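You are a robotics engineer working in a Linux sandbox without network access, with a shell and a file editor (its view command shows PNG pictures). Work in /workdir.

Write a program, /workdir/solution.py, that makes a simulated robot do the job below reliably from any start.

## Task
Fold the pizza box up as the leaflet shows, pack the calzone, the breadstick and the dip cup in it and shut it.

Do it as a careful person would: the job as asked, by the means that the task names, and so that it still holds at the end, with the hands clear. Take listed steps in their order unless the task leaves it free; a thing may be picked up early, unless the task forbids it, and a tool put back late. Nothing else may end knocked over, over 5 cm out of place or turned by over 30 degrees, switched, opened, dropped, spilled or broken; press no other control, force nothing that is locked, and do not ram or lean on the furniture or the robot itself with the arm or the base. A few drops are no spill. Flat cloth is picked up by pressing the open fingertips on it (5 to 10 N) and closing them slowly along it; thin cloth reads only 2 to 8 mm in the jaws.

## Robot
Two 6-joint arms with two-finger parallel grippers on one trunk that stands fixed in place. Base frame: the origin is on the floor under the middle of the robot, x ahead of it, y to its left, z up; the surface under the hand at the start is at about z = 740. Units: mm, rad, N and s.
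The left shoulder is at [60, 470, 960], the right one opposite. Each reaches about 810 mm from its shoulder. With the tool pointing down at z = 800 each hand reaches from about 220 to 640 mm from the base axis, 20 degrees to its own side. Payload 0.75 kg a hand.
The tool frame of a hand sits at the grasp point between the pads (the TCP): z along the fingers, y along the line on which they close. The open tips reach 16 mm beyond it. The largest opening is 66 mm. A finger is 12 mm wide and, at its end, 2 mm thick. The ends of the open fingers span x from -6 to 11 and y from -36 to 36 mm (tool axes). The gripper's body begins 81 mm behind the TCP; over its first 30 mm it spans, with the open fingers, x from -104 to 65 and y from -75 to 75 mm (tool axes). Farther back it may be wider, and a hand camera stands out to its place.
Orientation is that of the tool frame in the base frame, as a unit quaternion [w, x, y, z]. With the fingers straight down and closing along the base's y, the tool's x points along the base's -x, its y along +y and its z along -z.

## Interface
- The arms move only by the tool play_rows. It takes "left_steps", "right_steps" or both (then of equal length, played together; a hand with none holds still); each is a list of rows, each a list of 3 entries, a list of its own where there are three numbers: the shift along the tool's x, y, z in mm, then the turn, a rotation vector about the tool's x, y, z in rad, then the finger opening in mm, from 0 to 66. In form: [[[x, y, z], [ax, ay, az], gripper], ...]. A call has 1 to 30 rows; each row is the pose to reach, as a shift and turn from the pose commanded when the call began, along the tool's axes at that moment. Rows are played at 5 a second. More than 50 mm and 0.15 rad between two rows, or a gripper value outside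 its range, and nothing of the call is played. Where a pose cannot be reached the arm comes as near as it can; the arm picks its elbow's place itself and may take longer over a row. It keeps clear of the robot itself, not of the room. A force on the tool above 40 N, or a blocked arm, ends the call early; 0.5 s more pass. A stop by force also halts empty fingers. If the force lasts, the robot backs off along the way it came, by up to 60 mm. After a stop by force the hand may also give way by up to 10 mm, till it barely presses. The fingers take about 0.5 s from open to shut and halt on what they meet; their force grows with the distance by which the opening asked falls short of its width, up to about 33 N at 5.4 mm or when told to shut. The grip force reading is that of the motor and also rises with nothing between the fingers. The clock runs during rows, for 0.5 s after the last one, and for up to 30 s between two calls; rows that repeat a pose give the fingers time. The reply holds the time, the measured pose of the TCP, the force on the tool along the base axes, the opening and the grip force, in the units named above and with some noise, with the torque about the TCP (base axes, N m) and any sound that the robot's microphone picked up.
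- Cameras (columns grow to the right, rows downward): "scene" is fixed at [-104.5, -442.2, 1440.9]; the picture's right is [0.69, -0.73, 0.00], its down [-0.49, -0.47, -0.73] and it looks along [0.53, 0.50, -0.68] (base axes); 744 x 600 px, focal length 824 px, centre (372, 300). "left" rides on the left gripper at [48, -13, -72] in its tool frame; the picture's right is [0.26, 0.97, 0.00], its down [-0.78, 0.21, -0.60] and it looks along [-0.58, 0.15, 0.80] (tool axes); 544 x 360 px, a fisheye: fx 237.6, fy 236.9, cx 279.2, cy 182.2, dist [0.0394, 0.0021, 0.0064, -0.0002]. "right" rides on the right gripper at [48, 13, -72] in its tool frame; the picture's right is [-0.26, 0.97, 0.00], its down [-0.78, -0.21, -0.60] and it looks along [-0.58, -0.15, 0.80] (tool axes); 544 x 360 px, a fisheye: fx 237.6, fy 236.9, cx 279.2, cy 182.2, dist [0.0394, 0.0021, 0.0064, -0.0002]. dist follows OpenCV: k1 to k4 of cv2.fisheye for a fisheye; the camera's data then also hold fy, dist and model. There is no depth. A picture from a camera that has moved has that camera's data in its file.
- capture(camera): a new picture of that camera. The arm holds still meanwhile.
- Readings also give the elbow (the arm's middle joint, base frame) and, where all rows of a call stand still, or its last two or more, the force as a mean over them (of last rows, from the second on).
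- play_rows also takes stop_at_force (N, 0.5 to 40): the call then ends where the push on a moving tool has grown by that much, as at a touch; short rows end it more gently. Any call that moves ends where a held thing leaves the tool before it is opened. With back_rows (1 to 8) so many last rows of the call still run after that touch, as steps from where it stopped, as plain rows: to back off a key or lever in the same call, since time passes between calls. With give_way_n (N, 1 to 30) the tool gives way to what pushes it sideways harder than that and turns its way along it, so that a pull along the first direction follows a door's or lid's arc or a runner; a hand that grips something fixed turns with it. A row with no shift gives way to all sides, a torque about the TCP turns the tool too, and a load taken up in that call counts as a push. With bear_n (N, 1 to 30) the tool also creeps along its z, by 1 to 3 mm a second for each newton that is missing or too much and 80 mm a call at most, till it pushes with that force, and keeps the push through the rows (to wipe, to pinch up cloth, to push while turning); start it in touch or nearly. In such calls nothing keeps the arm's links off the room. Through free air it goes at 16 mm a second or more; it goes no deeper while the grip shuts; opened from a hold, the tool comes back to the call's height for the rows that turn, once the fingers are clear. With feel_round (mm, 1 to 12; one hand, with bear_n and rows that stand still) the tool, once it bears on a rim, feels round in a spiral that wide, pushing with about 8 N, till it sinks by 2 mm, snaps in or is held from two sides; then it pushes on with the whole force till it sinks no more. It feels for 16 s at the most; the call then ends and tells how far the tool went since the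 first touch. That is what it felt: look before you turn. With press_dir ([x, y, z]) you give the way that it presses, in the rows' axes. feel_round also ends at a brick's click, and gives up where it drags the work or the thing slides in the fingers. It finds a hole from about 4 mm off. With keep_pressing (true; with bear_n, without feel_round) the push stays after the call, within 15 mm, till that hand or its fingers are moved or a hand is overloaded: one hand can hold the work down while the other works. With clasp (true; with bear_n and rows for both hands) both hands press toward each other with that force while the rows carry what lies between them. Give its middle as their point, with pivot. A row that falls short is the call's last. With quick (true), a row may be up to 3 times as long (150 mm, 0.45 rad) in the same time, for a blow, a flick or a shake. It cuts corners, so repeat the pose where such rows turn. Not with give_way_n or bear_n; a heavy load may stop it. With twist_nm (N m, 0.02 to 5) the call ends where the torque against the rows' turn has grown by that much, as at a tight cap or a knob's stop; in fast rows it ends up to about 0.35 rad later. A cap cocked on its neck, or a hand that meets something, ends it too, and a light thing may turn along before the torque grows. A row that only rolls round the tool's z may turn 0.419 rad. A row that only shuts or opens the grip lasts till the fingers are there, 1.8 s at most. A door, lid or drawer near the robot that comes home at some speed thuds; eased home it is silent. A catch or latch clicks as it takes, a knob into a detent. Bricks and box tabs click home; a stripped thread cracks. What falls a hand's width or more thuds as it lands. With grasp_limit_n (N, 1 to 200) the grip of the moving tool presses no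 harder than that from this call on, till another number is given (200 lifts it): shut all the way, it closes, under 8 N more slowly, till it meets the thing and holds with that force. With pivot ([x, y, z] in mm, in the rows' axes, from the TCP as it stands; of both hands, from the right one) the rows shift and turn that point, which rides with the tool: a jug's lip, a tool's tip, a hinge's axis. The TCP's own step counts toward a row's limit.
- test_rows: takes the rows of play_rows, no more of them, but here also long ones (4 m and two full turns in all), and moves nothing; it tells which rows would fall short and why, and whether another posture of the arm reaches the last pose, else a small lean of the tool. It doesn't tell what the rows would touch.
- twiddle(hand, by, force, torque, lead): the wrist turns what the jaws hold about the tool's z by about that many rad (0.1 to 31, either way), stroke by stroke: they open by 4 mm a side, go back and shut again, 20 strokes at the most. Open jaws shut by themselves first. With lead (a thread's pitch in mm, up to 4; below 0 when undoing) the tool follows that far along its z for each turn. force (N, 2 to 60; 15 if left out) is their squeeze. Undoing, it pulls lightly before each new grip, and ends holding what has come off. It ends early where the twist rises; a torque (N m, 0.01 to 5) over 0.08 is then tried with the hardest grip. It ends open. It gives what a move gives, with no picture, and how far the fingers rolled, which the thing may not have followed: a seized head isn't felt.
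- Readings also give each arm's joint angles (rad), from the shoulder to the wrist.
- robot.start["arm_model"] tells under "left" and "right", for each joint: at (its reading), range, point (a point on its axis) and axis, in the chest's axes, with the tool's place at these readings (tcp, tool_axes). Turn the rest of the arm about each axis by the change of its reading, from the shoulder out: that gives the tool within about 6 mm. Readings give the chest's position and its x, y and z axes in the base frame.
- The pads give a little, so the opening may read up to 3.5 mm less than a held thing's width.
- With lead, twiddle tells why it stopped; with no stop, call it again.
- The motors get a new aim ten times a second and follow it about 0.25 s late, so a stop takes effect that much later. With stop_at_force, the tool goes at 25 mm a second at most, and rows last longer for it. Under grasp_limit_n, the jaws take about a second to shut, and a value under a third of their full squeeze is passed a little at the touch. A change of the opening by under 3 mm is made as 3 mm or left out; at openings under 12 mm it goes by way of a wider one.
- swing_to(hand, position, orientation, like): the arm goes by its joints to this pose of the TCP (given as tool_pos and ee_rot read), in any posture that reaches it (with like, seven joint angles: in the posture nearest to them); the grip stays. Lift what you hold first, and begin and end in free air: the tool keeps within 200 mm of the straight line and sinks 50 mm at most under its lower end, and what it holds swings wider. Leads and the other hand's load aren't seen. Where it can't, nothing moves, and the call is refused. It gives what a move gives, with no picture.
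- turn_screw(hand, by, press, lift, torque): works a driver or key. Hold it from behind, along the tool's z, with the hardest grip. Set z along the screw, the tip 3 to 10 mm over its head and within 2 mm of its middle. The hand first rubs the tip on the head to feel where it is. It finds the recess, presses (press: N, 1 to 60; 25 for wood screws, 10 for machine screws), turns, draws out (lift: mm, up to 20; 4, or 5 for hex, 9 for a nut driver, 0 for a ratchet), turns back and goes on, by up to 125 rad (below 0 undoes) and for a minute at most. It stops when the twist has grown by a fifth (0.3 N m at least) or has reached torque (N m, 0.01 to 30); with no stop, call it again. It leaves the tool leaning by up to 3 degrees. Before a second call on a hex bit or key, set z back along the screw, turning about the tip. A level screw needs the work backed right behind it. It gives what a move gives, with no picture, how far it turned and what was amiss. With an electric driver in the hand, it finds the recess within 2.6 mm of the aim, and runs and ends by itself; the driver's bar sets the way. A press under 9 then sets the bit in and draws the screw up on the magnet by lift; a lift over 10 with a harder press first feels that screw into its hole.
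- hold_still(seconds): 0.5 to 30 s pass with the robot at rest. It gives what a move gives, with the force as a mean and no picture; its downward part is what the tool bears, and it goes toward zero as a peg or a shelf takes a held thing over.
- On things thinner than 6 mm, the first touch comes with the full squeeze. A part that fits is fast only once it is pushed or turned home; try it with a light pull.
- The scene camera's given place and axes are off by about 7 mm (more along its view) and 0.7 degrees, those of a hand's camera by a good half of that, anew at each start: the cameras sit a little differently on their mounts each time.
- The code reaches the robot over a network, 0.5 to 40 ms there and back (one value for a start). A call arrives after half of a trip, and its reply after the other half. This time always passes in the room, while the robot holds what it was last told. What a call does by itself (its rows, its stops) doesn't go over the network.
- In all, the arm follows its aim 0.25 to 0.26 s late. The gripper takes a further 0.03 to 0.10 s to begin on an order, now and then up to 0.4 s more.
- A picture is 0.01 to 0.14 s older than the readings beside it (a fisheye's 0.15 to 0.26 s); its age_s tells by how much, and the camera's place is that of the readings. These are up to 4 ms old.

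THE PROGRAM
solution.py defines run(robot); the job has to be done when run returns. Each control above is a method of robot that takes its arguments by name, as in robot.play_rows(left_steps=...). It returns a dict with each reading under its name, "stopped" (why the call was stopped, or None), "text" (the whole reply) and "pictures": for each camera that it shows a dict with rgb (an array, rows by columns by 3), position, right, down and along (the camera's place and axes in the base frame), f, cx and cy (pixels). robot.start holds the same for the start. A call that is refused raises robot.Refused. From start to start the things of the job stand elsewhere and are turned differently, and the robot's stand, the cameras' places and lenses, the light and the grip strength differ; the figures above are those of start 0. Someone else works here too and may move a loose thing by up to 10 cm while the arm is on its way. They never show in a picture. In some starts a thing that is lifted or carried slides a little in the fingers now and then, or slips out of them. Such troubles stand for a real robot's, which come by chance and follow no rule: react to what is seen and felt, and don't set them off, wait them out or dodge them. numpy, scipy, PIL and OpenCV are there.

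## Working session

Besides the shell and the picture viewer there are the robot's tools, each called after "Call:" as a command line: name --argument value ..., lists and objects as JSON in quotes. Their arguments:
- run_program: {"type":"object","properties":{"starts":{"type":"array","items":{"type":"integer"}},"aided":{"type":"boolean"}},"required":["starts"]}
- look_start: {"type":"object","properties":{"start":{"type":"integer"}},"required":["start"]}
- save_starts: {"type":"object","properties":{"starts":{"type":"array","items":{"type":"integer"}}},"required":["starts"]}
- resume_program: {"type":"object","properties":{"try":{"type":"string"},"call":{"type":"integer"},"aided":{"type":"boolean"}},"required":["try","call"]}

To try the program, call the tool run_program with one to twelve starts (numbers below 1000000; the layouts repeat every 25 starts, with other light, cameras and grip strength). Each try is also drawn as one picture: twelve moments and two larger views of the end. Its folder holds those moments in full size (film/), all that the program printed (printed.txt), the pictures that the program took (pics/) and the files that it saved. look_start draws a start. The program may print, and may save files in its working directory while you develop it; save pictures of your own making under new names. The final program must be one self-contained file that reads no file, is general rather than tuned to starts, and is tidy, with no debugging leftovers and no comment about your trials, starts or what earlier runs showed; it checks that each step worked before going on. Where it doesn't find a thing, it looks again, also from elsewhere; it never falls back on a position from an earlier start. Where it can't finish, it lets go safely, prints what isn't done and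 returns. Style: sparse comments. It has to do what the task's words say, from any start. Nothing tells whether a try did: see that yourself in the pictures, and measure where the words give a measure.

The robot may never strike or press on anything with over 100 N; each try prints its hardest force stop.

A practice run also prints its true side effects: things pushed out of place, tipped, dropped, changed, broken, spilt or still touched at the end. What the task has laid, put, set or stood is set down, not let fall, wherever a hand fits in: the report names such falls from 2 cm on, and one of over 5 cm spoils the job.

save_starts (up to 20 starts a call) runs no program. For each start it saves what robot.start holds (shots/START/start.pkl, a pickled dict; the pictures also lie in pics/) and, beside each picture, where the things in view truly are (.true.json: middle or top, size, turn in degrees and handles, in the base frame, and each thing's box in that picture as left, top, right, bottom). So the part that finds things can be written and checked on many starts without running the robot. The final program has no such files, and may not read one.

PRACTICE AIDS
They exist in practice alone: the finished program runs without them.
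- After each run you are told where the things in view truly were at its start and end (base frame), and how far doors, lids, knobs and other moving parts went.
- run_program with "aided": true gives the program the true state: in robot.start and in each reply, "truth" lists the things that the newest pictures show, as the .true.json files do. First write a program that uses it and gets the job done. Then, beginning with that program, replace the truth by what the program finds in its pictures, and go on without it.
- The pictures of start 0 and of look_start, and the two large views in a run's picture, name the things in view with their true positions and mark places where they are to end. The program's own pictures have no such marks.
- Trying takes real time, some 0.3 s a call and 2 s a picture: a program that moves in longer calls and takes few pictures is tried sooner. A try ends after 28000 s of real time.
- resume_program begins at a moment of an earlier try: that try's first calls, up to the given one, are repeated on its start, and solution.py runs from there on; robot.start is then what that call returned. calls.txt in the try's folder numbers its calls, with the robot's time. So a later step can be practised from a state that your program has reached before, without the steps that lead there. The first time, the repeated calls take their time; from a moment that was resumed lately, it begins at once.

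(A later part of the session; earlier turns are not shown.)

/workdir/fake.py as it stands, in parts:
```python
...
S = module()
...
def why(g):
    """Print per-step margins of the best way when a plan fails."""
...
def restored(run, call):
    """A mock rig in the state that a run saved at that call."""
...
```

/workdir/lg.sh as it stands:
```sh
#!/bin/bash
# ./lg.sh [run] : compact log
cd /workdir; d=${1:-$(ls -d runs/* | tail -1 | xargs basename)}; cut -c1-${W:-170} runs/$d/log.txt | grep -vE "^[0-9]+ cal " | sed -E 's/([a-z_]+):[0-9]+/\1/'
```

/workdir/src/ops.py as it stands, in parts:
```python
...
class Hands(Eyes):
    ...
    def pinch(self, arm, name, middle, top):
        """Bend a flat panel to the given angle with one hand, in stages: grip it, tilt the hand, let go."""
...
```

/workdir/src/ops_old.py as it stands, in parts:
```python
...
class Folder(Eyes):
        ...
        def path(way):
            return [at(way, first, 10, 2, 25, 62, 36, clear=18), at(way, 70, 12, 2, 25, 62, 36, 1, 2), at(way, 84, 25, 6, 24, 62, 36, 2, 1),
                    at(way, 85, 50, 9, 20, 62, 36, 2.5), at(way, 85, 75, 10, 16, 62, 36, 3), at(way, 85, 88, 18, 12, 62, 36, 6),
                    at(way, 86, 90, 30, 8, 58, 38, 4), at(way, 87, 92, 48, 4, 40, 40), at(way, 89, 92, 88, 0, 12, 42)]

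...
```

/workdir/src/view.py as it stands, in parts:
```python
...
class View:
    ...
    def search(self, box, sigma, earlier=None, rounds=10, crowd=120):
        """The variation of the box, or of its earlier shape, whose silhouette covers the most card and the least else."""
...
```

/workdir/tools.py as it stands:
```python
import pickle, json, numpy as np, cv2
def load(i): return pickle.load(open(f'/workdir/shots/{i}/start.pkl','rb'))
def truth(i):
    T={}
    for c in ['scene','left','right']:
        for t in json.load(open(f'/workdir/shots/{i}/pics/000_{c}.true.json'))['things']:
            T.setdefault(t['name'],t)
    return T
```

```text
truly, at the end (base frame, mm): pizza box middle [389.0, 211.0, 741.0], turned 5.0 degrees; calzone middle [311.0, -232.0, 761.0], turned -89.0 degrees; pizza box inside top [389.0, 212.0, 743.0], turned 5.0 degrees; breadstick middle [395.0, -241.0, 760.0], turned -102.0 degrees; dip cup middle [475.0, -250.0, 762.0], turned -86.0 degrees; pizza box right side middle [501.0, 220.0, 742.0], turned to 0.3 degrees (shut 90.0, open 0.0); pizza box back wall middle [380.0, 328.0, 741.0], turned to 0.0 degrees (shut 90.0, open 0.0); pizza box left side middle [291.0, 203.0, 764.0], turned to 63.5 degrees (shut 90.0, open 0.0); pizza box right back ear middle [492.0, 336.0, 742.0], turned to 0.3 degrees (shut 90.0, open 0.0); pizza box left back ear middle [282.0, 319.0, 764.0], turned to 0.0 degrees (shut 90.0, open 0.0); pizza box front wall middle [398.0, 94.0, 742.0], turned to 0.0 degrees (shut 90.0, open 0.0); pizza box right front ear middle [510.0, 102.0, 742.0], turned to 0.3 degrees (shut 90.0, open 0.0); pizza box left front ear middle [301.0, 86.0, 764.0], turned to 0.0 degrees (shut 90.0, open 0.0); pizza box wall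 top middle [401.0, 65.0, 742.0], turned to 0.1 degrees (shut 90.0, open 0.0); leaflet middle [678.0, 162.0, 873.0], turned -78.0 degrees; pizza box lid middle [371.0, 439.0, 741.0], turned to -0.0 degrees (shut 90.0, open 0.0)
truly, parts that move: pizza box left side turns from 90 (shut) to 0 (open) degrees: 0 at the start, 0 to 123.2 on the way, 63.5 at the end; pizza box left front ear turns from 90 (shut) to 0 (open) degrees: -0 at the start, -0 to -0 on the way, 0 at the end; pizza box left back ear turns from 90 (shut) to 0 (open) degrees: 0 at the start, 0 to 0 on the way, 0 at the end; pizza box inner wall turns from 90 (shut) to 0 (open) degrees: 0 at the start, 0 to 0 on the way, -0 at the end; pizza box back wall turns from 90 (shut) to 0 (open) degrees: -0 at the start, -0 to -0 on the way, 0 at the end; pizza box wall top turns from 90 (shut) to 0 (open) degrees: -0 at the start, -0 to 0.3 on the way, 0.1 at the end; pizza box front wall turns from 90 (shut) to 0 (open) degrees: -0 at the start, -0 to 0.3 on the way, 0 at the end; pizza box left lid wing turns from 90 (shut) to 0 (open) degrees: 0 at the start, 0 to 0.1 on the way, 0.1 at the end
cal 13 misfit 3.6 d=[8,2] -0  edge 192.0
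!! 109 fold the near side the finger slid over the edge
!! 129 fold the near side the finger slid over the edge
!! 148 fold the near side the finger slid over the edge
!! 168 fold the near side the finger slid over the edge
STUCK in the side walls could not fold the near side
172 calls 439 s @=389,211,5 ns=64 cal=[311,-232,761,-89,0] bre=[395,-241,760,-102,0] dip=[475,-250,762,-86,0] ser=[395,-241,745,-96,0]

start 10: the program ran to its end; ended at 18 s after 9 calls; force stops 0; side effects: none; picture: runs/080_start10/film.png
truly, at the start (base frame, mm): pizza box middle [375.0, 163.0, 741.0], turned 44.0 degrees; calzone middle [547.0, -125.0, 761.0], turned 120.0 degrees; pizza box inside top [374.0, 164.0, 743.0], turned 44.0 degrees; breadstick middle [469.0, -158.0, 760.0], turned 107.0 degrees; dip cup middle [395.0, -189.0, 762.0], turned 123.0 degrees; pizza box right side middle [456.0, 241.0, 741.0], turned to -0.0 degrees (shut 90.0, open 0.0); pizza box back wall middle [293.0, 247.0, 741.0], turned to -0.0 degrees (shut 90.0, open 0.0); pizza box left side middle [295.0, 84.0, 741.0], turned to 0.0 degrees (shut 90.0, open 0.0); pizza box front wall middle [457.0, 79.0, 741.0], turned to -0.0 degrees (shut 90.0, open 0.0); pizza box right back ear middle [374.0, 324.0, 741.0], turned to 0.0 degrees (shut 90.0, open 0.0); pizza box wall top middle [477.0, 58.0, 741.0], turned to -0.0 degrees (shut 90.0, open 0.0); pizza box left back ear middle [213.0, 168.0, 741.0], turned to 0.0 degrees (shut 90.0, open 0.0); pizza box right front ear middle [537.0, 157.0, 741.0], turned to -0.0 degrees (shut 90.0, open 0.0); pizza box left front ear middle [377.0, 0.0, 741.0], turned to -0.0 degrees (shut 90.0, open 0.0); pizza box inner wall middle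 [497.0, 37.0, 741.0], turned to 0.0 degrees (shut 90.0, open 0.0); pizza box lid middle [215.0, 327.0, 741.0], turned to -0.0 degrees (shut 90.0, open 0.0)
truly, at the end (base frame, mm): pizza box middle [375.0, 163.0, 741.0], turned 44.0 degrees; calzone middle [547.0, -125.0, 761.0], turned 120.0 degrees; pizza box inside top [374.0, 164.0, 743.0], turned 44.0 degrees; breadstick middle [469.0, -158.0, 760.0], turned 107.0 degrees; dip cup middle [395.0, -189.0, 762.0], turned 123.0 degrees; pizza box right back ear middle [374.0, 324.0, 741.0], turned to 0.0 degrees (shut 90.0, open 0.0); pizza box right lid wing middle [286.0, 400.0, 741.0], turned to 0.0 degrees (shut 90.0, open 0.0); pizza box back wall middle [293.0, 247.0, 741.0], turned to -0.0 degrees (shut 90.0, open 0.0); pizza box lid middle [215.0, 327.0, 741.0], turned to -0.0 degrees (shut 90.0, open 0.0); pizza box right side middle [456.0, 241.0, 741.0], turned to -0.0 degrees (shut 90.0, open 0.0); pizza box left lid wing middle [140.0, 258.0, 741.0], turned to 0.0 degrees (shut 90.0, open 0.0); pizza box lid flap middle [140.0, 404.0, 741.0], turned to -0.0 degrees (shut 90.0, open 0.0); pizza box left back ear middle [213.0, 168.0, 741.0], turned to 0.0 degrees (shut 90.0, open 0.0); pizza box left side middle [295.0, 84.0, 741.0], turned to 0.0 degrees (shut 90.0, open 0.0); pizza box right front ear middle [537.0, 157.0, 741.0], turned to -0.0 degrees (shut 90.0, open 0.0); pizza box front wall middle [457.0, 79.0, 741.0], turned to -0.0 degrees (shut 90.0, open 0.0)
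truly, parts that move: pizza box right side turns from 90 (shut) to 0 (open) degrees: -0 at the start, -0 to -0 on the way, -0 at the end; pizza box back wall turns from 90 (shut) to 0 (open) degrees: -0 at the start, -0 to -0 on the way, -0 at the end; pizza box left side turns from 90 (shut) to 0 (open) degrees: 0 at the start, 0 to 0 on the way, 0 at the end; pizza box front wall turns from 90 (shut) to 0 (open) degrees: -0 at the start, -0 to -0 on the way, -0 at the end; pizza box right back ear turns from 90 (shut) to 0 (open) degrees: 0 at the start, 0 to 0 on the way, 0 at the end; pizza box wall top turns from 90 (shut) to 0 (open) degrees: -0 at the start, -0 to -0 on the way, -0 at the end; pizza box left back ear turns from 90 (shut) to 0 (open) degrees: 0 at the start, 0 to 0 on the way, 0 at the end; pizza box right front ear turns from 90 (shut) to 0 (open) degrees: -0 at the start, -0 to -0 on the way, -0 at the end
STUCK in finding the box the left arm finds no place to look from
9 calls 20 s @=375,163,44 cal=[547,-125,761,120,0] bre=[469,-158,760,107,0] dip=[395,-189,762,123,0]

start 14: the program ran to its end; ended at 1204 s after 521 calls; force stops 2, the hardest at 42 N; side effects: none; picture: runs/080_start14/film.png
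truly, at the start (base frame, mm): pizza box middle [453.0, 112.0, 741.0], turned -16.0 degrees; calzone middle [544.0, -256.0, 761.0], turned -88.0 degrees; pizza box inside top [453.0, 113.0, 743.0], turned -16.0 degrees; breadstick middle [628.0, -264.0, 760.0], turned -101.0 degrees; dip cup middle [708.0, -271.0, 762.0], turned -85.0 degrees; pizza box left front ear middle [313.0, 28.0, 741.0], turned to -0.0 degrees (shut 90.0, open 0.0); pizza box left side middle [345.0, 142.0, 741.0], turned to 0.0 degrees (shut 90.0, open 0.0); pizza box front wall middle [421.0, -1.0, 741.0], turned to -0.0 degrees (shut 90.0, open 0.0); pizza box wall top middle [413.0, -29.0, 741.0], turned to -0.0 degrees (shut 90.0, open 0.0); pizza box inner wall middle [406.0, -57.0, 741.0], turned to 0.0 degrees (shut 90.0, open 0.0); pizza box left back ear middle [376.0, 254.0, 741.0], turned to 0.0 degrees (shut 90.0, open 0.0); pizza box right front ear middle [529.0, -32.0, 741.0], turned to -0.0 degrees (shut 90.0, open 0.0); pizza box back wall middle [484.0, 225.0, 741.0], turned to -0.0 degrees (shut 90.0, open 0.0); pizza box right side middle [561.0, 81.0, 741.0], turned to 0.0 degrees (shut 90.0, open 0.0); serving board middle [628.0, -264.0, 745.0], turned -95.0 degrees
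truly, at the end (base frame, mm): pizza box back wall middle [374.0, 178.0, 767.0], turned to 87.6 degrees (shut 90.0, open 0.0); pizza box lid middle [380.0, 93.0, 791.0], turned to 93.5 degrees (shut 90.0, open 0.0); pizza box left lid wing middle [298.0, 84.0, 771.0], turned to 90.1 degrees (shut 90.0, open 0.0); pizza box left side middle [294.0, 80.0, 767.0], turned to 89.4 degrees (shut 90.0, open 0.0); pizza box right side middle [467.0, 91.0, 767.0], turned to 89.4 degrees (shut 90.0, open 0.0); pizza box wall top middle [387.0, -3.0, 792.0], turned to 90.9 degrees (shut 90.0, open 0.0); pizza box inner wall middle [386.0, 1.0, 767.0], turned to 88.3 degrees (shut 90.0, open 0.0); pizza box front wall middle [387.0, -6.0, 767.0], turned to 89.4 degrees (shut 90.0, open 0.0); serving board middle [628.0, -264.0, 745.0], turned -95.0 degrees
truly, parts that move: pizza box left front ear turns from 90 (shut) to 0 (open) degrees: -0 at the start, -77.4 to 143.5 on the way, 89.6 at the end; pizza box left side turns from 90 (shut) to 0 (open) degrees: 0 at the start, 0 to 162.4 on the way, 89.4 at the end; pizza box front wall turns from 90 (shut) to 0 (open) degrees: -0 at the start, -7.7 to 90.5 on the way, 89.4 at the end; pizza box wall top turns from 90 (shut) to 0 (open) degrees: -0 at the start, -0.3 to 97.1 on the way, 90.9 at the end; pizza box inner wall turns from 90 (shut) to 0 (open) degrees: 0 at the start, 0 to 110.6 on the way, 88.3 at the end; pizza box left back ear turns from 90 (shut) to 0 (open) degrees: 0 at the start, -77.7 to 142.6 on the way, 89.4 at the end; pizza box right front ear turns from 90 (shut) to 0 (open) degrees: -0 at the start, -76.8 to 139 on the way, 89.6 at the end; pizza box back wall turns from 90 (shut) to 0 (open) degrees: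 -0 at the start, -1.9 to 90.5 on the way, 87.6 at the end
cal 14 misfit 5.1 d=[7,-1] 0  edge 288.0
!! 123 fold the near side a move was cut short
!! 327 fold the far wing a move was cut short
!! 457 pack the calzone a move was cut short
ALL DONE
521 calls 1495 s @=381,86,4 fr=89 to=91 in=88 ba=88 li=94 fl=86 ns=89 nfe=90 nbe=89 nw=90 fs=89 ffe=90 fbe=89 fw=89 cal=[348,56,754,-85,0] bre=[417,88,753,-87,0] dip=[351,131,756,-15,0] ser=[628,-264,745,-95,0]

start 15: the program ran to its end; ended at 1301 s after 559 calls; force stops 0; side effects: none; picture: runs/080_start15/film.png
truly, at the start (base frame, mm): pizza box middle [442.0, 237.0, 741.0], turned 43.0 degrees; calzone middle [391.0, -105.0, 761.0], turned -103.0 degrees; pizza box inside top [441.0, 239.0, 743.0], turned 43.0 degrees; breadstick middle [471.0, -133.0, 760.0], turned -116.0 degrees; dip cup middle [546.0, -160.0, 762.0], turned -100.0 degrees; serving board middle [471.0, -133.0, 745.0], turned -110.0 degrees; pizza box left front ear middle [441.0, 75.0, 741.0], turned to -0.0 degrees (shut 90.0, open 0.0); pizza box left side middle [360.0, 160.0, 741.0], turned to 0.0 degrees (shut 90.0, open 0.0); pizza box left back ear middle [280.0, 245.0, 741.0], turned to 0.0 degrees (shut 90.0, open 0.0); pizza box back wall middle [361.0, 322.0, 741.0], turned to -0.0 degrees (shut 90.0, open 0.0); pizza box left lid wing middle [208.0, 336.0, 741.0], turned to 0.0 degrees (shut 90.0, open 0.0); pizza box front wall middle [523.0, 152.0, 741.0], turned to -0.0 degrees (shut 90.0, open 0.0); pizza box inner wall middle [562.0, 111.0, 741.0], turned to 0.0 degrees (shut 90.0, open 0.0); pizza box wall top middle [542.0, 131.0, 741.0], turned to -0.0 degrees (shut 90.0, open 0.0); pizza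 box lid middle [284.0, 404.0, 741.0], turned to 0.0 degrees (shut 90.0, open 0.0); pizza box right side middle [523.0, 314.0, 741.0], turned to 0.0 degrees (shut 90.0, open 0.0)
truly, at the end (base frame, mm): pizza box back wall middle [391.0, 179.0, 767.0], turned to 87.6 degrees (shut 90.0, open 0.0); pizza box lid middle [391.0, 93.0, 791.0], turned to 93.6 degrees (shut 90.0, open 0.0); pizza box left lid wing middle [309.0, 90.0, 771.0], turned to 89.2 degrees (shut 90.0, open 0.0); pizza box left side middle [305.0, 86.0, 767.0], turned to 89.5 degrees (shut 90.0, open 0.0); pizza box right side middle [478.0, 86.0, 767.0], turned to 89.4 degrees (shut 90.0, open 0.0); pizza box wall top middle [392.0, -3.0, 793.0], turned to 89.8 degrees (shut 90.0, open 0.0); pizza box inner wall middle [392.0, 1.0, 767.0], turned to 89.4 degrees (shut 90.0, open 0.0); pizza box front wall middle [392.0, -6.0, 767.0], turned to 89.4 degrees (shut 90.0, open 0.0); leaflet middle [732.0, 265.0, 873.0], turned -86.0 degrees; serving board middle [471.0, -133.0, 745.0], turned -110.0 degrees
truly, parts that move: pizza box left front ear turns from 90 (shut) to 0 (open) degrees: -0 at the start, -78.8 to 143.2 on the way, 89.6 at the end; pizza box left side turns from 90 (shut) to 0 (open) degrees: 0 at the start, 0 to 163.4 on the way, 89.5 at the end; pizza box left back ear turns from 90 (shut) to 0 (open) degrees: 0 at the start, -78.8 to 141.3 on the way, 89.4 at the end; pizza box back wall turns from 90 (shut) to 0 (open) degrees: -0 at the start, -1.9 to 90.5 on the way, 87.6 at the end; pizza box left lid wing turns from 90 (shut) to 0 (open) degrees: 0 at the start, 0 to 172 on the way, 89.2 at the end; pizza box front wall turns from 90 (shut) to 0 (open) degrees: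 -0 at the start, -2.4 to 90.5 on the way, 89.4 at the end; pizza box inner wall turns from 90 (shut) to 0 (open) degrees: 0 at the start, 0 to 110.3 on the way, 89.4 at the end; pizza box wall top turns from 90 (shut) to 0 (open) degrees: -0 at the start, -0.3 to 97.5 on the way, 89.8 at the end
cal 14 misfit 3.4 d=[2,9] 1  edge 184.0
!! 198 fold the far front ear the left arm finds no way to turn the far front ear in
!! 470 pack the calzone a move was cut short
!! 485 pack the calzone a move was cut short
!! 499 pack the calzone a move was cut short
ALL DONE
559 calls 1561 s @=391,86,0 fr=89 to=90 in=89 ba=88 li=94 fl=86 ns=90 nfe=90 nbe=89 nw=89 fs=89 ffe=90 fbe=90 fw=89 cal=[365,60,753,-87,1] bre=[436,91,753,-89,0] dip=[370,139,756,-72,0] ser=[471,-133,745,-110,0]

start 16: the program ran to its end; ended at 913 s after 367 calls; force stops 1, the hardest at 40 N; side effects: none; picture: runs/080_start16/film.png
truly, at the start (base frame, mm): pizza box middle [424.0, 203.0, 741.0], turned 37.0 degrees; calzone middle [535.0, -70.0, 761.0], turned 112.0 degrees; pizza box inside top [423.0, 204.0, 743.0], turned 37.0 degrees; breadstick middle [453.0, -92.0, 760.0], turned 99.0 degrees; dip cup middle [375.0, -112.0, 762.0], turned 115.0 degrees; pizza box left side middle [335.0, 135.0, 741.0], turned to 0.0 degrees (shut 90.0, open 0.0); pizza box left back ear middle [265.0, 228.0, 741.0], turned to 0.0 degrees (shut 90.0, open 0.0); pizza box back wall middle [353.0, 296.0, 741.0], turned to -0.0 degrees (shut 90.0, open 0.0); pizza box left front ear middle [407.0, 42.0, 741.0], turned to -0.0 degrees (shut 90.0, open 0.0); pizza box front wall middle [496.0, 110.0, 741.0], turned to -0.0 degrees (shut 90.0, open 0.0); pizza box wall top middle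 [513.0, 87.0, 741.0], turned to -0.0 degrees (shut 90.0, open 0.0); pizza box left lid wing middle [202.0, 326.0, 741.0], turned to 0.0 degrees (shut 90.0, open 0.0); pizza box right side middle [514.0, 271.0, 741.0], turned to 0.0 degrees (shut 90.0, open 0.0); pizza box inner wall middle [530.0, 64.0, 741.0], turned to 0.0 degrees (shut 90.0, open 0.0); serving board middle [453.0, -92.0, 745.0], turned 105.0 degrees; pizza box lid middle [285.0, 385.0, 741.0], turned to 0.0 degrees (shut 90.0, open 0.0)
truly, at the end (base frame, mm): pizza box middle [386.0, 172.0, 742.0], turned -2.0 degrees; calzone middle [535.0, -70.0, 761.0], turned 112.0 degrees; pizza box inside top [386.0, 174.0, 743.0], turned -2.0 degrees; breadstick middle [453.0, -92.0, 760.0], turned 99.0 degrees; dip cup middle [401.0, -71.0, 762.0], turned 102.0 degrees; pizza box inner wall middle [381.0, 19.0, 784.0], turned to 2.8 degrees (shut 90.0, open 0.0); pizza box left front ear middle [326.0, 83.0, 767.0], turned to 84.4 degrees (shut 90.0, open 0.0); pizza box wall top middle [381.0, 30.0, 758.0], turned to 51.2 degrees (shut 90.0, open 0.0); pizza box left lid wing middle [291.0, 408.0, 742.0], turned to 0.1 degrees (shut 90.0, open 0.0); pizza box lid middle [393.0, 401.0, 741.0], turned to -0.0 degrees (shut 90.0, open 0.0); pizza box front wall middle [382.0, 56.0, 748.0], turned to 14.5 degrees (shut 90.0, open 0.0); pizza box left side middle [299.0, 175.0, 767.0], turned to 90.0 degrees (shut 90.0, open 0.0); pizza box lid flap middle [396.0, 509.0, 742.0], turned to 0.0 degrees (shut 90.0, open 0.0); pizza box right front ear middle [443.0, 79.0, 770.0], turned to 83.5 degrees (shut 90.0, open 0.0); pizza box left back ear middle [330.0, 265.0, 767.0], turned to 84.2 degrees (shut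 90.0, open 0.0); pizza box back wall middle [389.0, 289.0, 741.0], turned to -0.0 degrees (shut 90.0, open 0.0)
truly, parts that move: pizza box left side turns from 90 (shut) to 0 (open) degrees: 0 at the start, 0 to 163.3 on the way, 90 at the end; pizza box left back ear turns from 90 (shut) to 0 (open) degrees: 0 at the start, -78.8 to 142 on the way, 84.2 at the end; pizza box back wall turns from 90 (shut) to 0 (open) degrees: -0 at the start, -1.9 to 0.6 on the way, -0 at the end; pizza box left front ear turns from 90 (shut) to 0 (open) degrees: -0 at the start, -78.8 to 143.5 on the way, 84.4 at the end; pizza box front wall turns from 90 (shut) to 0 (open) degrees: -0 at the start, -4.7 to 81.1 on the way, 14.5 at the end; pizza box wall top turns from 90 (shut) to 0 (open) degrees: -0 at the start, -0.2 to 51.6 on the way, 51.2 at the end; pizza box left lid wing turns from 90 (shut) to 0 (open) degrees: 0 at the start, 0 to 0.1 on the way, 0.1 at the end; pizza box right side turns from 90 (shut) to 0 (open) degrees: 0 at the start, 0 to 150.2 on the way, 84.3 at the end
cal 13 misfit 4.8 d=[-2,8] 1  edge 176.0
!! 127 fold the far side the left arm finds no way to lift the far side
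!! 332 roll the inner wall over the right arm finds no way to roll the inner wall over
!! 350 roll the inner wall over the right arm finds no way to roll the inner wall over
!! 365 roll the inner wall over the right arm finds no way to roll the inner wall over
STUCK in the inner wall the right arm finds no way to roll the inner wall over
367 calls 1072 s @=386,172,-2 fr=14 to=51 in=3 ns=90 nfe=84 nbe=84 fs=84 ffe=84 fbe=84 fw=1 cal=[535,-70,761,112,0] bre=[453,-92,760,99,0] dip=[401,-71,762,102,0] ser=[453,-92,745,105,0]

start 22: the program ran to its end; ended at 1277 s after 539 calls; force stops 1, the hardest at 40 N; side effects: none; picture: runs/080_start22/film.png
truly, at the start (base frame, mm): pizza box middle [489.0, 179.0, 741.0], turned 12.0 degrees; calzone middle [532.0, -199.0, 761.0], turned -77.0 degrees; pizza box inside top [488.0, 181.0, 743.0], turned 12.0 degrees; breadstick middle [616.0, -189.0, 760.0], turned -90.0 degrees; dip cup middle [695.0, -181.0, 762.0], turned -74.0 degrees; serving board middle [616.0, -189.0, 745.0], turned -84.0 degrees; pizza box left side middle [379.0, 156.0, 741.0], turned to 0.0 degrees (shut 90.0, open 0.0); pizza box left back ear middle [355.0, 270.0, 741.0], turned to 0.0 degrees (shut 90.0, open 0.0); pizza box left front ear middle [403.0, 41.0, 741.0], turned to -0.0 degrees (shut 90.0, open 0.0); pizza box inner wall middle [524.0, 8.0, 741.0], turned to 0.0 degrees (shut 90.0, open 0.0); pizza box back wall middle [465.0, 294.0, 741.0], turned to -0.0 degrees (shut 90.0, open 0.0); pizza box wall top middle [518.0, 36.0, 741.0], turned to -0.0 degrees (shut 90.0, open 0.0); pizza box front wall middle [513.0, 64.0, 741.0], turned to -0.0 degrees (shut 90.0, open 0.0); pizza box left lid wing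 middle [341.0, 386.0, 741.0], turned to 0.0 degrees (shut 90.0, open 0.0); pizza box lid middle [442.0, 403.0, 741.0], turned to 0.0 degrees (shut 90.0, open 0.0); pizza box right side middle [598.0, 202.0, 741.0], turned to 0.0 degrees (shut 90.0, open 0.0)
truly, at the end (base frame, mm): pizza box inside top [427.0, 42.0, 743.0], turned 2.0 degrees; pizza box back wall middle [423.0, 133.0, 767.0], turned to 87.6 degrees (shut 90.0, open 0.0); pizza box lid middle [426.0, 48.0, 789.0], turned to 94.3 degrees (shut 90.0, open 0.0); pizza box left lid wing middle [344.0, 42.0, 769.0], turned to 89.4 degrees (shut 90.0, open 0.0); pizza box left side middle [340.0, 38.0, 767.0], turned to 90.1 degrees (shut 90.0, open 0.0); pizza box right side middle [513.0, 44.0, 767.0], turned to 89.6 degrees (shut 90.0, open 0.0); pizza box wall top middle [430.0, -48.0, 793.0], turned to 89.3 degrees (shut 90.0, open 0.0); pizza box inner wall middle [430.0, -44.0, 767.0], turned to 89.9 degrees (shut 90.0, open 0.0); pizza box front wall middle [430.0, -51.0, 767.0], turned to 89.4 degrees (shut 90.0, open 0.0); leaflet middle [786.0, 198.0, 873.0], turned -92.0 degrees; serving board middle [616.0, -189.0, 745.0], turned -84.0 degrees
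truly, parts that move: pizza box left side turns from 90 (shut) to 0 (open) degrees: 0 at the start, 0 to 163.2 on the way, 90.1 at the end; pizza box left back ear turns from 90 (shut) to 0 (open) degrees: 0 at the start, -78.8 to 141.5 on the way, 89.5 at the end; pizza box left front ear turns from 90 (shut) to 0 (open) degrees: -0 at the start, -78.8 to 143.5 on the way, 89.6 at the end; pizza box inner wall turns from 90 (shut) to 0 (open) degrees: 0 at the start, 0 to 110.3 on the way, 89.9 at the end; pizza box back wall turns from 90 (shut) to 0 (open) degrees: -0 at the start, -2.4 to 90.5 on the way, 87.6 at the end; pizza box wall top turns from 90 (shut) to 0 (open) degrees: -0 at the start, -0.2 to 97 on the way, 89.3 at the end; pizza box front wall turns from 90 (shut) to 0 (open) degrees: -0 at the start, -8.4 to 90.5 on the way, 89.4 at the end; pizza box left lid wing turns from 90 (shut) to 0 (open) degrees: 0 at the start, 0 to 172 on the way, 89.4 at the end
cal 14 misfit 4.9 d=[6,5] 0  edge 336.0
!! 78 fold the near side a move was cut short
!! 347 fold the flap a move was cut short
!! 447 pack the calzone the right arm finds no way to pack the calzone
!! 476 pack the breadstick the right arm finds no way to pack the breadstick
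ALL DONE
539 calls 1547 s @=427,41,2 fr=89 to=89 in=90 ba=88 li=94 fl=85 ns=90 nfe=90 nbe=90 nw=89 fs=90 ffe=90 fbe=90 fw=89 cal=[397,10,754,-88,0] bre=[471,42,753,-88,0] dip=[402,84,756,-16,0] ser=[616,-189,745,-84,0]

start 24: the program ran to its end; ended at 353 s after 151 calls; force stops 2, the hardest at 42 N; side effects: none; picture: runs/080_start24/film.png
truly, at the start (base frame, mm): pizza box middle [491.0, 118.0, 741.0], turned -9.0 degrees; calzone middle [417.0, -189.0, 761.0], turned -77.0 degrees; pizza box inside top [491.0, 120.0, 743.0], turned -9.0 degrees; breadstick middle [502.0, -180.0, 760.0], turned -90.0 degrees; dip cup middle [581.0, -172.0, 762.0], turned -74.0 degrees; pizza box left side middle [380.0, 135.0, 741.0], turned to 0.0 degrees (shut 90.0, open 0.0); pizza box left front ear middle [362.0, 19.0, 741.0], turned to -0.0 degrees (shut 90.0, open 0.0); pizza box left back ear middle [398.0, 251.0, 741.0], turned to 0.0 degrees (shut 90.0, open 0.0); pizza box inner wall middle [464.0, -54.0, 741.0], turned to 0.0 degrees (shut 90.0, open 0.0); serving board middle [502.0, -180.0, 745.0], turned -84.0 degrees; pizza box front wall middle [473.0, 2.0, 741.0], turned to -0.0 degrees (shut 90.0, open 0.0); pizza box wall top middle [468.0, -26.0, 741.0], turned to -0.0 degrees (shut 90.0, open 0.0); pizza box back wall middle [508.0, 234.0, 741.0], turned to -0.0 degrees (shut 90.0, open 0.0); pizza box left lid wing middle [425.0, 364.0, 741.0], turned to 0.0 degrees (shut 90.0, open 0.0); pizza box right side middle [601.0, 101.0, 741.0], turned to 0.0 degrees (shut 90.0, open 0.0); pizza box right front ear middle [583.0, -15.0, 741.0], turned to -0.0 degrees (shut 90.0, open 0.0)
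truly, at the end (base frame, mm): pizza box middle [400.0, 215.0, 741.0], turned -1.0 degrees; calzone middle [417.0, -189.0, 761.0], turned -77.0 degrees; pizza box inside top [400.0, 217.0, 743.0], turned -1.0 degrees; breadstick middle [502.0, -180.0, 760.0], turned -90.0 degrees; dip cup middle [581.0, -172.0, 762.0], turned -74.0 degrees; pizza box right side middle [512.0, 214.0, 742.0], turned to 0.0 degrees (shut 90.0, open 0.0); pizza box back wall middle [401.0, 332.0, 741.0], turned to -0.0 degrees (shut 90.0, open 0.0); pizza box right back ear middle [513.0, 330.0, 742.0], turned to 0.1 degrees (shut 90.0, open 0.0); pizza box left side middle [303.0, 216.0, 765.0], turned to 67.2 degrees (shut 90.0, open 0.0); pizza box left back ear middle [305.0, 333.0, 765.0], turned to 0.0 degrees (shut 90.0, open 0.0); pizza box front wall middle [398.0, 98.0, 742.0], turned to 0.0 degrees (shut 90.0, open 0.0); pizza box right front ear middle [510.0, 96.0, 742.0], turned to 0.2 degrees (shut 90.0, open 0.0); pizza box left front ear middle [302.0, 99.0, 765.0], turned to -0.0 degrees (shut 90.0, open 0.0); pizza box wall top middle [398.0, 69.0, 742.0], turned to 0.1 degrees (shut 90.0, open 0.0); pizza box lid middle [403.0, 444.0, 741.0], turned to -0.0 degrees (shut 90.0, open 0.0); pizza box right lid wing middle [505.0, 446.0, 742.0], turned to 0.1 degrees (shut 90.0, open 0.0)
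truly, parts that move: pizza box left side turns from 90 (shut) to 0 (open) degrees: 0 at the start, 0 to 132.5 on the way, 67.2 at the end; pizza box left front ear turns from 90 (shut) to 0 (open) degrees: -0 at the start, -0 to 0.1 on the way, -0 at the end; pizza box left back ear turns from 90 (shut) to 0 (open) degrees: 0 at the start, 0 to 0.1 on the way, 0 at the end; pizza box inner wall turns from 90 (shut) to 0 (open) degrees: 0 at the start, 0 to 0 on the way, -0 at the end; pizza box front wall turns from 90 (shut) to 0 (open) degrees: -0 at the start, -0 to 0.7 on the way, 0 at the end; pizza box wall top turns from 90 (shut) to 0 (open) degrees: -0 at the start, -0 to 0.2 on the way, 0.1 at the end; pizza box back wall turns from 90 (shut) to 0 (open) degrees: -0 at the start, -0 to 0.7 on the way, -0 at the end; pizza box left lid wing turns from 90 (shut) to 0 (open) degrees: 0 at the start, 0 to 0.2 on the way, 0.2 at the end
cal 14 misfit 4.3 d=[3,3] 1  edge 280.0
!! 71 fold the near side a move was cut short
!! 85 fold the near side a move was cut short
!! 119 fold the near side the finger slid over the edge
!! 133 fold the near side the finger slid over the edge
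!! 147 fold the near side the finger slid over the edge
STUCK in the side walls could not fold the near side
151 calls 360 s @=400,215,-1 ns=67 cal=[417,-189,761,-77,0] bre=[502,-180,760,-90,0] dip=[581,-172,762,-74,0] ser=[502,-180,745,-84,0]
```

```bash
cd /workdir
for s in 2 6 9 24; do echo "--- $s"; W=150 ./lg.sh 080_start$s | awk '/^######/||/^==/||/^!!/||/STOP/||/inspect/' | head -34 | tail -22; done
```

```text
--- 2
!! Again a move was cut short
83 inspect l 62/62 s0 d=[-1,5] 1 ns=12/64
== fold the near side call 83 t 230
87 inspect l 85/92 s3 d=[-1,4] 1 ns=12/64
!! Again the finger slid over the edge
98 inspect l 63/63 s0 d=[-1,5] 1 ns=17/64
== fold the near side call 98 t 261
103 inspect l 85/91 s3 d=[-2,5] 1 ns=17/64
!! Again the finger slid over the edge
114 inspect l 87/93 s0 d=[0,6] 0 ns=16/64
== fold the near side call 114 t 294
118 inspect l 79/88 s3 d=[0,4] 0 ns=16/64
!! Again the finger slid over the edge
129 inspect l 89/95 s0 d=[0,5] -0 ns=16/64
== fold the near side call 129 t 326
133 inspect l 80/86 s3 d=[-1,4] 0 ns=16/64
!! Again the finger slid over the edge
144 inspect l 65/65 s0 d=[-1,4] 1 ns=17/64
== fold the near side call 144 t 359
149 inspect l 81/90 s3 d=[-1,4] 1 ns=17/64
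!! Again the finger slid over the edge
160 inspect l 63/63 s0 d=[-1,5] 0 ns=17/64
--- 6
45 inspect l 92/92 s0 d=[0,3] 0 
== fold the near side call 45 t 138
71 inspect l 62/62 s0 d=[0,2] 0 ns=26/38
== fold the near side call 71 t 198
76 inspect l 85/92 s0 d=[0,3] 1 ns=26/38
91 inspect l 66/66 s0 d=[0,2] 1 ns=15/58
== fold the near side call 91 t 246
96 inspect l 83/92 s2 d=[1,2] 1 ns=15/58
!! Again the finger slid over the edge
109 inspect l 62/62 s0 d=[0,4] 0 ns=21/58
== fold the near side call 109 t 282
114 inspect l 86/93 s1 d=[-1,3] 0 ns=21/58
!! Again the finger slid over the edge
125 inspect l 63/63 s0 d=[0,3] 1 ns=20/58
== fold the near side call 125 t 316
130 inspect l 85/92 s1 d=[-1,3] 1 ns=20/58
!! Again the finger slid over the edge
141 inspect l 67/67 s0 d=[0,2] 0 ns=22/58
== fold the near side call 141 t 349
146 inspect l 87/94 s1 d=[0,4] 0 ns=22/58
!! Again the finger slid over the edge
157 inspect l 66/66 s0 d=[0,2] 1 ns=20/58
--- 9
== fold the near side call 98 t 264
102 inspect l 90/96 s2 d=[8,3] 0 ns=11/64
!! Again the finger slid over the edge
113 inspect l 65/65 s0 d=[7,2] 0 ns=17/64
== fold the near side call 113 t 297
119 inspect l 33/63 s2 d=[35,5] -0 ns=17/64
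119 inspect l 32/63 s2 d=[35,5] -0 ns=17/64
122 inspect l 91/101 s1 d=[8,3] 0 ns=15/64
!! Again the finger slid over the edge
133 inspect l 87/93 s1 d=[8,4] -0 ns=16/64
== fold the near side call 133 t 346
138 inspect l 33/65 s2 d=[35,5] -0 ns=17/64
138 inspect l 34/65 s2 d=[35,5] -0 ns=16/64
141 inspect l 92/101 s1 d=[7,3] -0 ns=15/64
!! Again the finger slid over the edge
152 inspect l 74/80 s0 d=[8,3] -0 ns=16/64
== fold the near side call 152 t 392
157 inspect l 34/65 s2 d=[34,5] -0 ns=17/64
157 inspect l 34/65 s2 d=[35,5] -0 ns=16/64
160 inspect l 76/76 s1 d=[7,3] -0 ns=15/64
!! Again the finger slid over the edge
172 inspect l 75/82 s0 d=[8,3] -1 ns=16/64
--- 24
== fold the near side call 57 t 160
  STOP bite stopped in row 1 (left hand): the force on the tool passed its limit at 42 N (the readings are from after the  [-1.  1.  8.] [ 2. -0.
!! Again a move was cut short
75 inspect l 60/62 s0 d=[3,1] -0 ns=6/7
== fold the near side call 75 t 195
  STOP bite stopped in row 7 (left hand): the force on the tool passed its limit at 40 N (the readings are from after the  [ 1. -0.  1.] [4. 1. 1
!! Again a move was cut short
89 inspect l 63/64 s0 d=[3,1] 0 ns=12/13
== fold the near side call 89 t 223
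109 inspect l 88/93 s0 d=[1,2] 1 ns=10/67
== fold the near side call 109 t 274
113 inspect l 98/105 s3 d=[2,2] 1 ns=10/67
!! Again the finger slid over the edge
123 inspect l 86/92 s0 d=[3,3] 1 ns=15/67
== fold the near side call 123 t 303
127 inspect l 100/107 s3 d=[3,3] 1 ns=15/67
!! Again the finger slid over the edge
137 inspect l 87/93 s0 d=[2,2] 1 ns=16/67
== fold the near side call 137 t 331
141 inspect l 99/106 s3 d=[3,2] 1 ns=16/67
!! Again the finger slid over the edge
151 inspect l 90/94 s0 d=[2,3] 1 ns=16/67
```

```bash
cd /workdir && cat vt.py
```

```text
"""Offline vision helpers."""
from tools import *
import time
for f in ("kin2","box2","arm","view"): exec(open(f"/workdir/src/{f}.py").read())
np.set_printoptions(suppress=True,precision=1,linewidth=200)
def draw(v,box,extra=None):
    im=(255*(v.lens['rgb']/255)**.8).astype(np.uint8).copy()
    im[v.clear==0]=im[v.clear==0]//2+np.array([0,0,60],np.uint8)
    flat,seen,normal,shown,found=v.edges(box,3)
    px=v.project(each(box.rim_frames(),flat))
    for p,s,f in zip(px,shown,found):
        if abs(p).max()<2000: cv2.circle(im,tuple((p*16).astype(int)),20 if s else 8,(0,255,0) if f else (255,0,0) if s else (0,0,255),-1,16,4)
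    if extra: cv2.putText(im,extra,(5,350),0,.5,(255,255,255))
    return im
def sheet(ims,cols=3,path='/workdir/v/a.png'):
    ims=list(ims)+[ims[0]*0]*(-len(ims)%cols)
    cv2.imwrite(path,np.vstack([np.hstack(ims[k:k+cols]) for k in range(0,len(ims),cols)])[...,::-1])
def views(run):
    """Logged pictures of a run as View objects (with .log)."""
    i=int(run.split('start')[-1])%25; d=load(i); out=[]
    with open(f'/workdir/runs/{run}/views.pkl','rb') as f:
        while True:
            try: e=pickle.load(f)
            except EOFError: break
            if 'track' in e: out[-1].log['tracks'].append(e['track']); continue
            arms={}
            for h,s in e['arms'].items():
                a=arms[h]=Arm(d,h); a.q,a.raw,a.width,a.offset,a.mount=s['q'],s['raw'],s['width'],s['offset'],s['mount']
            v=View(e['lens']|{'rgb':cv2.imdecode(e['lens']['rgb'],1)},arms[e['hand']],arms['left' if e['hand']=='right' else 'right'])
            v.log=e; v.box=Box(*e['box']); v.true=Box(*e['true']); out.append(v)
    return out
```

```bash
cd /workdir && for s in 2 4 14 22 24; do echo "--- $s"; W=200 ./lg.sh 080_start$s | grep -B4 -A1 "STOP bite" | sed -E 's/stopped in //; s/\(left hand\): the force on the tool passed its limit//; s/\(the readings.*//' | cut -c1-110; done
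```

```text
--- 2
  72 bite L e[2,0,1] F[5,-3,12] w49.9/0 @=397,206,0 ns=30
  73 bite L e[1,0,0] F[5,-4,11] w66.1/0 
  74 bite L e[5,1,0] F[-4,3,17] w42.6/9 @=396,206,0
  75 bite L e[4,1,0] F[-6,2,19] w34.8/6 ns=43
  STOP bite row 10  at 40 N 
  78 bite L e[0,0,0] F[-3,2,2] w11.6/12 @=396,206,-1 ns=118
--- 4
  72 bite L e[2,0,0] F[2,-1,7] w50.6/0 @=399,208,2 ns=30
  73 bite L e[2,1,0] F[5,-4,10] w65.9/1 ns=29
  74 bite L e[5,2,0] F[-4,2,20] w42.8/5 @=398,208,2 ns=30
  75 bite L e[6,2,0] F[-2,1,20] w31.9/6 ns=47
  STOP bite row 10  at 40 N 
  78 bite L e[0,0,0] F[0,0,0] w3.1/13 @=396,214,1 ns=132 nfe=-1 ffe=1
--
  94 bite L e[-7,0,-2] F[-10,7,18] w11.4/1 @=396,211,2
  95 bite L e[3,1,0] F[10,-6,8] w14.6/0 @=394,211,2
  96 bite L e[-9,0,0] F[-18,8,24] w64.0/0 @=384,213,0
  97 bite L e[-7,0,0] F[5,-1,18] w47.8/8 @=386,213,1 fs=7
  STOP bite row 11  at 40 N 
  STOP bite stopped (left hand): the held thing left the tool; the commanded pose is now the measured one [ 1.
  100 bite L e[0,0,0] F[0,0,0] w20.9/0 @=394,213,0 tilt3 fs=26
--
  282 bite L e[0,1,0] F[-11,2,25] w50.1/8 
  283 bite L e[6,2,-4] F[-2,0,2] w13.3/0 @=384,108,0 nw=7
  284 bite L e[-3,3,-2] F[0,-2,10] w0.0/16 @=385,107,-1
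  285 bite L e[-6,3,0] F[-12,4,22] w2.2/0 @=385,106,-1
  STOP bite row 2  at 51 N 
  288 bite L e[0,0,0] F[1,-1,-5] w24.4/0 @=393,103,-2
--
  335 bite L e[-2,-1,0] F[-5,1,16] w59.7/0 fw=22
  336 bite L e[-7,0,0] F[4,0,21] w38.5/9 @=400,101,0
  337 bite L e[-4,0,0] F[7,-1,18] w37.3/12 fw=23
  338 bite L e[-5,-2,2] F[-6,2,32] w36.8/12 fw=71
  STOP bite row 1  at 40 N 
  341 bite L e[1,-1,0] F[1,-1,-2] w36.8/13 @=400,100,-1 fw=72
--- 14
  320 bite L e[-2,-2,0] F[-4,1,16] w60.5/0 @=389,97,4 fw=29
  321 bite L e[-10,-1,0] F[1,1,20] w36.7/4 @=386,98,4
  322 bite L e[-7,-1,0] F[6,0,19] w36.0/12 
  323 bite L e[-5,-3,2] F[-5,1,35] w33.7/12 fw=79
  STOP bite row 2  at 42 N 
  326 bite L e[2,-1,2] F[-5,3,10] w25.5/13 @=389,98,3 fw=83
--- 22
  71 bite L e[3,0,0] F[6,-3,9] w50.1/0 @=450,210,3 ns=30
  72 bite L e[3,1,0] F[6,-4,9] w66.1/0 ns=29
  73 bite L e[5,2,0] F[-2,1,18] w42.6/7 @=448,209,3 ns=30
  74 bite L e[8,3,0] F[-5,2,20] w28.0/7 @=447,209,3 ns=52
  STOP bite row 10  at 40 N 
  77 bite L e[-1,0,0] F[10,-4,-2] w3.9/15 @=445,214,3 ba=1 ns=130 nbe=-2
--- 24
  64 bite L e[0,1,0] F[-9,5,26] w56.6/8 
  65 bite L e[-4,1,0] F[-14,5,26] w50.7/12 @=383,215,-2 ns=28
  66 bite L e[2,2,-2] F[3,-5,4] w19.5/0 @=381,216,-2 ns=8
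  67 bite L e[-11,3,0] F[-14,10,26] w20.9/0 @=383,216,-2 tilt3 ba=1 ns=3
  STOP bite row 1  at 42 N 
  70 bite L e[0,0,0] F[4,-4,-4] w29.8/0 @=388,215,-1 fr=1 ba=0 ns=7
--
  78 level L e[0,1,0] F[1,-2,4] w65.8/0 
  79 level L e[1,1,2] F[-2,1,25] w65.2/0 
  80 level L e[0,1,0] F[2,-2,15] w65.7/0 
  81 bite L e[0,1,0] F[-9,5,23] w56.8/8 @=392,214,-2
  STOP bite row 7  at 40 N 
  84 bite L e[1,0,0] F[0,0,0] w48.9/0 @=397,214,-1 ns=13
```

```bash
cd /workdir && cat > bites.py <<'E'
import re,sys,glob
for d in sorted(glob.glob(f'/workdir/runs/{sys.argv[1]}_start*')):
    out=[];what=None
    for l in open(d+'/log.txt'):
        if l.startswith('== '):
            if out: print(d.split('start')[-1].rjust(2),what,' '.join(out))
            out=[];what=''.join(w[0] for w in l.split(' call')[0].split()[3:])
        m=re.match(r'\s+\d+ (bite|level):(\d+) L e\[(.*?)\] F\[(.*?)\] w([\d.]+)/(-?\d+)(.*)',l)
        if 'STOP bite' in l: out.append('STOP')
        if m and m[1]=='bite':
            a=re.search(r'\b(ns|fs|nw|fw|fl)=(-?\d+)',m[7]); F=m[4].split(',')
            ln=int(m[2]); first=min(ln,globals().get('first',9999))
            if ln==first: out.append(f"| w{float(m[5]):.0f}"+(f"a{a[2]}" if a else ''))
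            elif ln-first<=8: out.append(f"w{float(m[5]):.0f}F{F[2]}"+(f"a{a[2]}" if a else ''))
    if out: print(d.split('start')[-1].rjust(2),what,' '.join(out))
E
python3 bites.py 080 | grep -v "^ 2 ns | w[0-9]*$" | cut -c1-170
```

```text
 1 ns | w58 w57F24a30 | w46a6 w46F34a61 | w44 w43F21 w41F32a77
 1 fs | w58 w28F20a1 | w52 w6F10a4 | w46a1 w46F17 w0F10a2
14 ns | w58 w55F25a30 | w49a11 w47F30a65 | w44 w42F20 w41F28a77
14 fs | w58 w20F13 | w49 w47F31a54 | w47a18 w47F16 w45F31a66
14 nw | w49 w47F27a31 | w44 w39F27a68 | w35 w34F22a32 w32F30a82 | w32a40 w18F11a61 w17F30a108
14 fw | w49 w43F14a28 | w40a9 w39F33a64 | w37 w36F19 w34F35a79 STOP
14 fw | w36a46 w22F27a66 w3F26a130
14 f | w50 w48F23a32 | w39a5 w38F36a59 | w38 w37F20 w36F31a73 | w33a36 w14F14a67 w15F35a112
15 ns | w58 w56F24a30 | w48 w47F30a65 | w42 w26F15a56 w4F12a130
15 fs | w57 w9F15a66 | w50a6 w47F28a59 | w45 w45F17a25 w42F30a74
15 nw | w51 w47F21a31 | w41 w39F30a67 | w36 w36F23 w33F29a81 | w31a40 w17F12a64 w12F25a117
15 fw | w49 w0F10a5 | w43 w40F26a60 | w38 w37F19a26 w36F32a74 | w35a33 w23F25a53 w13F30a116
15 f | w48 w0F4a7 | w38a1 w37F34a55 | w39a20 w38F11a21 w37F30a69 | w34a36 w14F17a67 w11F29a118
16 ns | w58 w53F23a29 | w47a7 w46F31a62 | w44 w42F21 w41F29a78
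16 fs | w58 w30F16a7 | w46 w0F10a2 | w43 w42F18 w0F12
16 fs | w57 w47F21a60 | w44a27 w42F17a28 w40F30a78
 2 ns | w59 w57F24a30 | w51 w47F30a66 | w43 w35F19a43 STOP w12F2a118
22 ns | w59 w55F24a30 | w51 w47F28a65 | w43a30 w28F20a52 STOP w4F-2a130
22 fs | w55 w20F17a4 | w48 w46F32a58 | w45 w45F17a23 w42F26a72
22 nw | w49 w48F26a32 | w41 w40F30a66 | w36 w35F20a30 w33F31a80 | w32a39 w18F14a61 w4F20a128
22 fw | w48a1 w3F9a4 | w46 w39F24a58 | w38 w38F18a25 w35F26a74 | w35a32 w26F25a49 w3F23a1
22 f | w48 w46F23a31 | w41a12 w40F25a65 | w34a36 w17F17a63 w10F25a119
24 ns | w57 w51F26a28 STOP
24 ns | w57 STOP w49F0a13
24 ns | w56a14 w45F26a69 | w43 w30F13a49 w2F12a132
24 ns | w35
24 ns | w38
24 ns | w39
 4 ns | w58 w55F26a30 | w50 w47F29a64 | w43a30 w32F20a47 STOP w3F0a132
 4 fs | w57 w37F15a8 | w48a7 STOP STOP w21F0a26
 4 fs | w50 w37F21a44 w2F19a132
 4 nw | w50 w13F2a7 STOP
 4 nw | w50 w40F22a64 | w36 w35F20 w33F29a79 | w32a41 w15F10a66 w6F19a126
 4 fw | w49a1 w25F12a3 | w45 w40F24a57 | w38 w37F18a23 w37F32a71 STOP
 4 fw | w36a43 w26F24a59 w2F17a132
 4 f | w48 w47F26a30 | w41a12 w39F30a66 | w36a30 w22F12a56 w2F18a132
 6 ns | w58 w56F23a30 | w48 w47F30a66 | w42 w41F19 w39F30a81
 6 ns | w41a44 w21F15a67 w17F26a112
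 6 ns | w31
 6 ns | w38
 6 ns | w36
 6 ns | w37
 9 ns | w57 w55F25a30 | w49 w47F29a65 | w44 w44F22a28 w41F28a77
 9 ns | w34a54 w18F18a72 w8F22a123
 9 ns | w40
 9 ns | w39
 9 ns | w37
 9 ns | w40
```

```bash
cd /workdir && W=140 ./lg.sh 080_start1 | awk '/^######/||/^==/||/^!!/||/STOP/||/inspect/||/^left/||/^right/' | head -40; cat > /tmp/a.py <<'E'
import sys; sys.path.insert(0,'/workdir')
from fake import *
for run,call in (("080_start1",109),("080_start16",127)):
    g=restored(run,call); why(g); print(g.box.place[:2,3], g.box.yaw, {k:round(v) for k,v in g.box.angles.items() if abs(v)>2})
    g.level=lambda arm,p:-2.5
    g.bite=lambda *a:200
    try: g.pinch(g.left,"far side",0,75)
    except S.Stuck as e: print(e)
E
python3 /tmp/a.py
```

```text
###### 0 finding the box call 0
left [-2.6, -0.7, 1.1, 4.3, -1.1, 3.4] [2.1, -0.8, -2.1] [-0.1, 0.2, 0.1]
right [-1.1, -0.7, 0.9, 2.5, 0.2, 3.4] [-2.8, -1.4, -11.8] [-0.1, -0.2, -0.0]
###### 1 the side walls call 36
== drag to [385. 215.] call 36
47 inspect l 112/112 s0 d=[3,3] -0 
== drag to [385. 215.] call 47
58 inspect l 112/112 s0 d=[3,4] 0 
== fold the near side call 58 t 169
83 inspect l 84/84 s0 d=[1,2] -1 ns=35/34
== fold the far side call 83 t 228
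109 inspect l 74/74 s0 d=[2,5] -1 fs=3/3
== fold the far side call 109 t 286
!! Stuck the left arm finds no way to lift the far side
113 inspect l 66/66 s0 d=[2,4] -0 fs=3/3
== drag to [385. 215.] call 113
123 inspect l 116/116 s0 d=[3,4] -0 
== drag to [385. 215.] call 123
134 inspect l 113/113 s0 d=[3,3] -0 
== drag to [385. 215.] call 134
145 inspect l 112/112 s0 d=[2,3] -0 
== drag to [385. 215.] call 145
156 inspect l 112/112 s0 d=[4,4] -0 
== drag to [385. 215.] call 156
167 inspect l 112/112 s0 d=[4,3] 0 
== drag to [385. 215.] call 167
178 inspect l 105/105 s0 d=[4,3] 0 
== drag to [385. 215.] call 178
189 inspect l 105/105 s0 d=[3,3] 0 
[446.43759964 203.15664967] 12.356996666529598 {'near side': 36, 'far side': 3}
   lift the far side -0.8 [50, -14, 1] [(1, 0.4, -12), (2, -0.02, 15)]
   lift the far side -0.8 [50, -14, -1] [(1, 0.4, -12), (2, -0.01, 15)]
   lift the far side -0.87 [50, 0, 1] [(1, 0.34, -13)]
the left arm finds no way to lift the far side
[439.49325238 220.98188531] 3.550779296471539 {'near side': 37, 'far side': 7}
   lift the far side -1.07 [50, -7, 1] [(1, 0.36, -16)]
   lift the far side -1.07 [50, -7, -1] [(1, 0.36, -16)]
   lift the far side -1.07 [50, 7, 1] [(1, 0.29, -16)]
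the left arm finds no way to lift the far side
```

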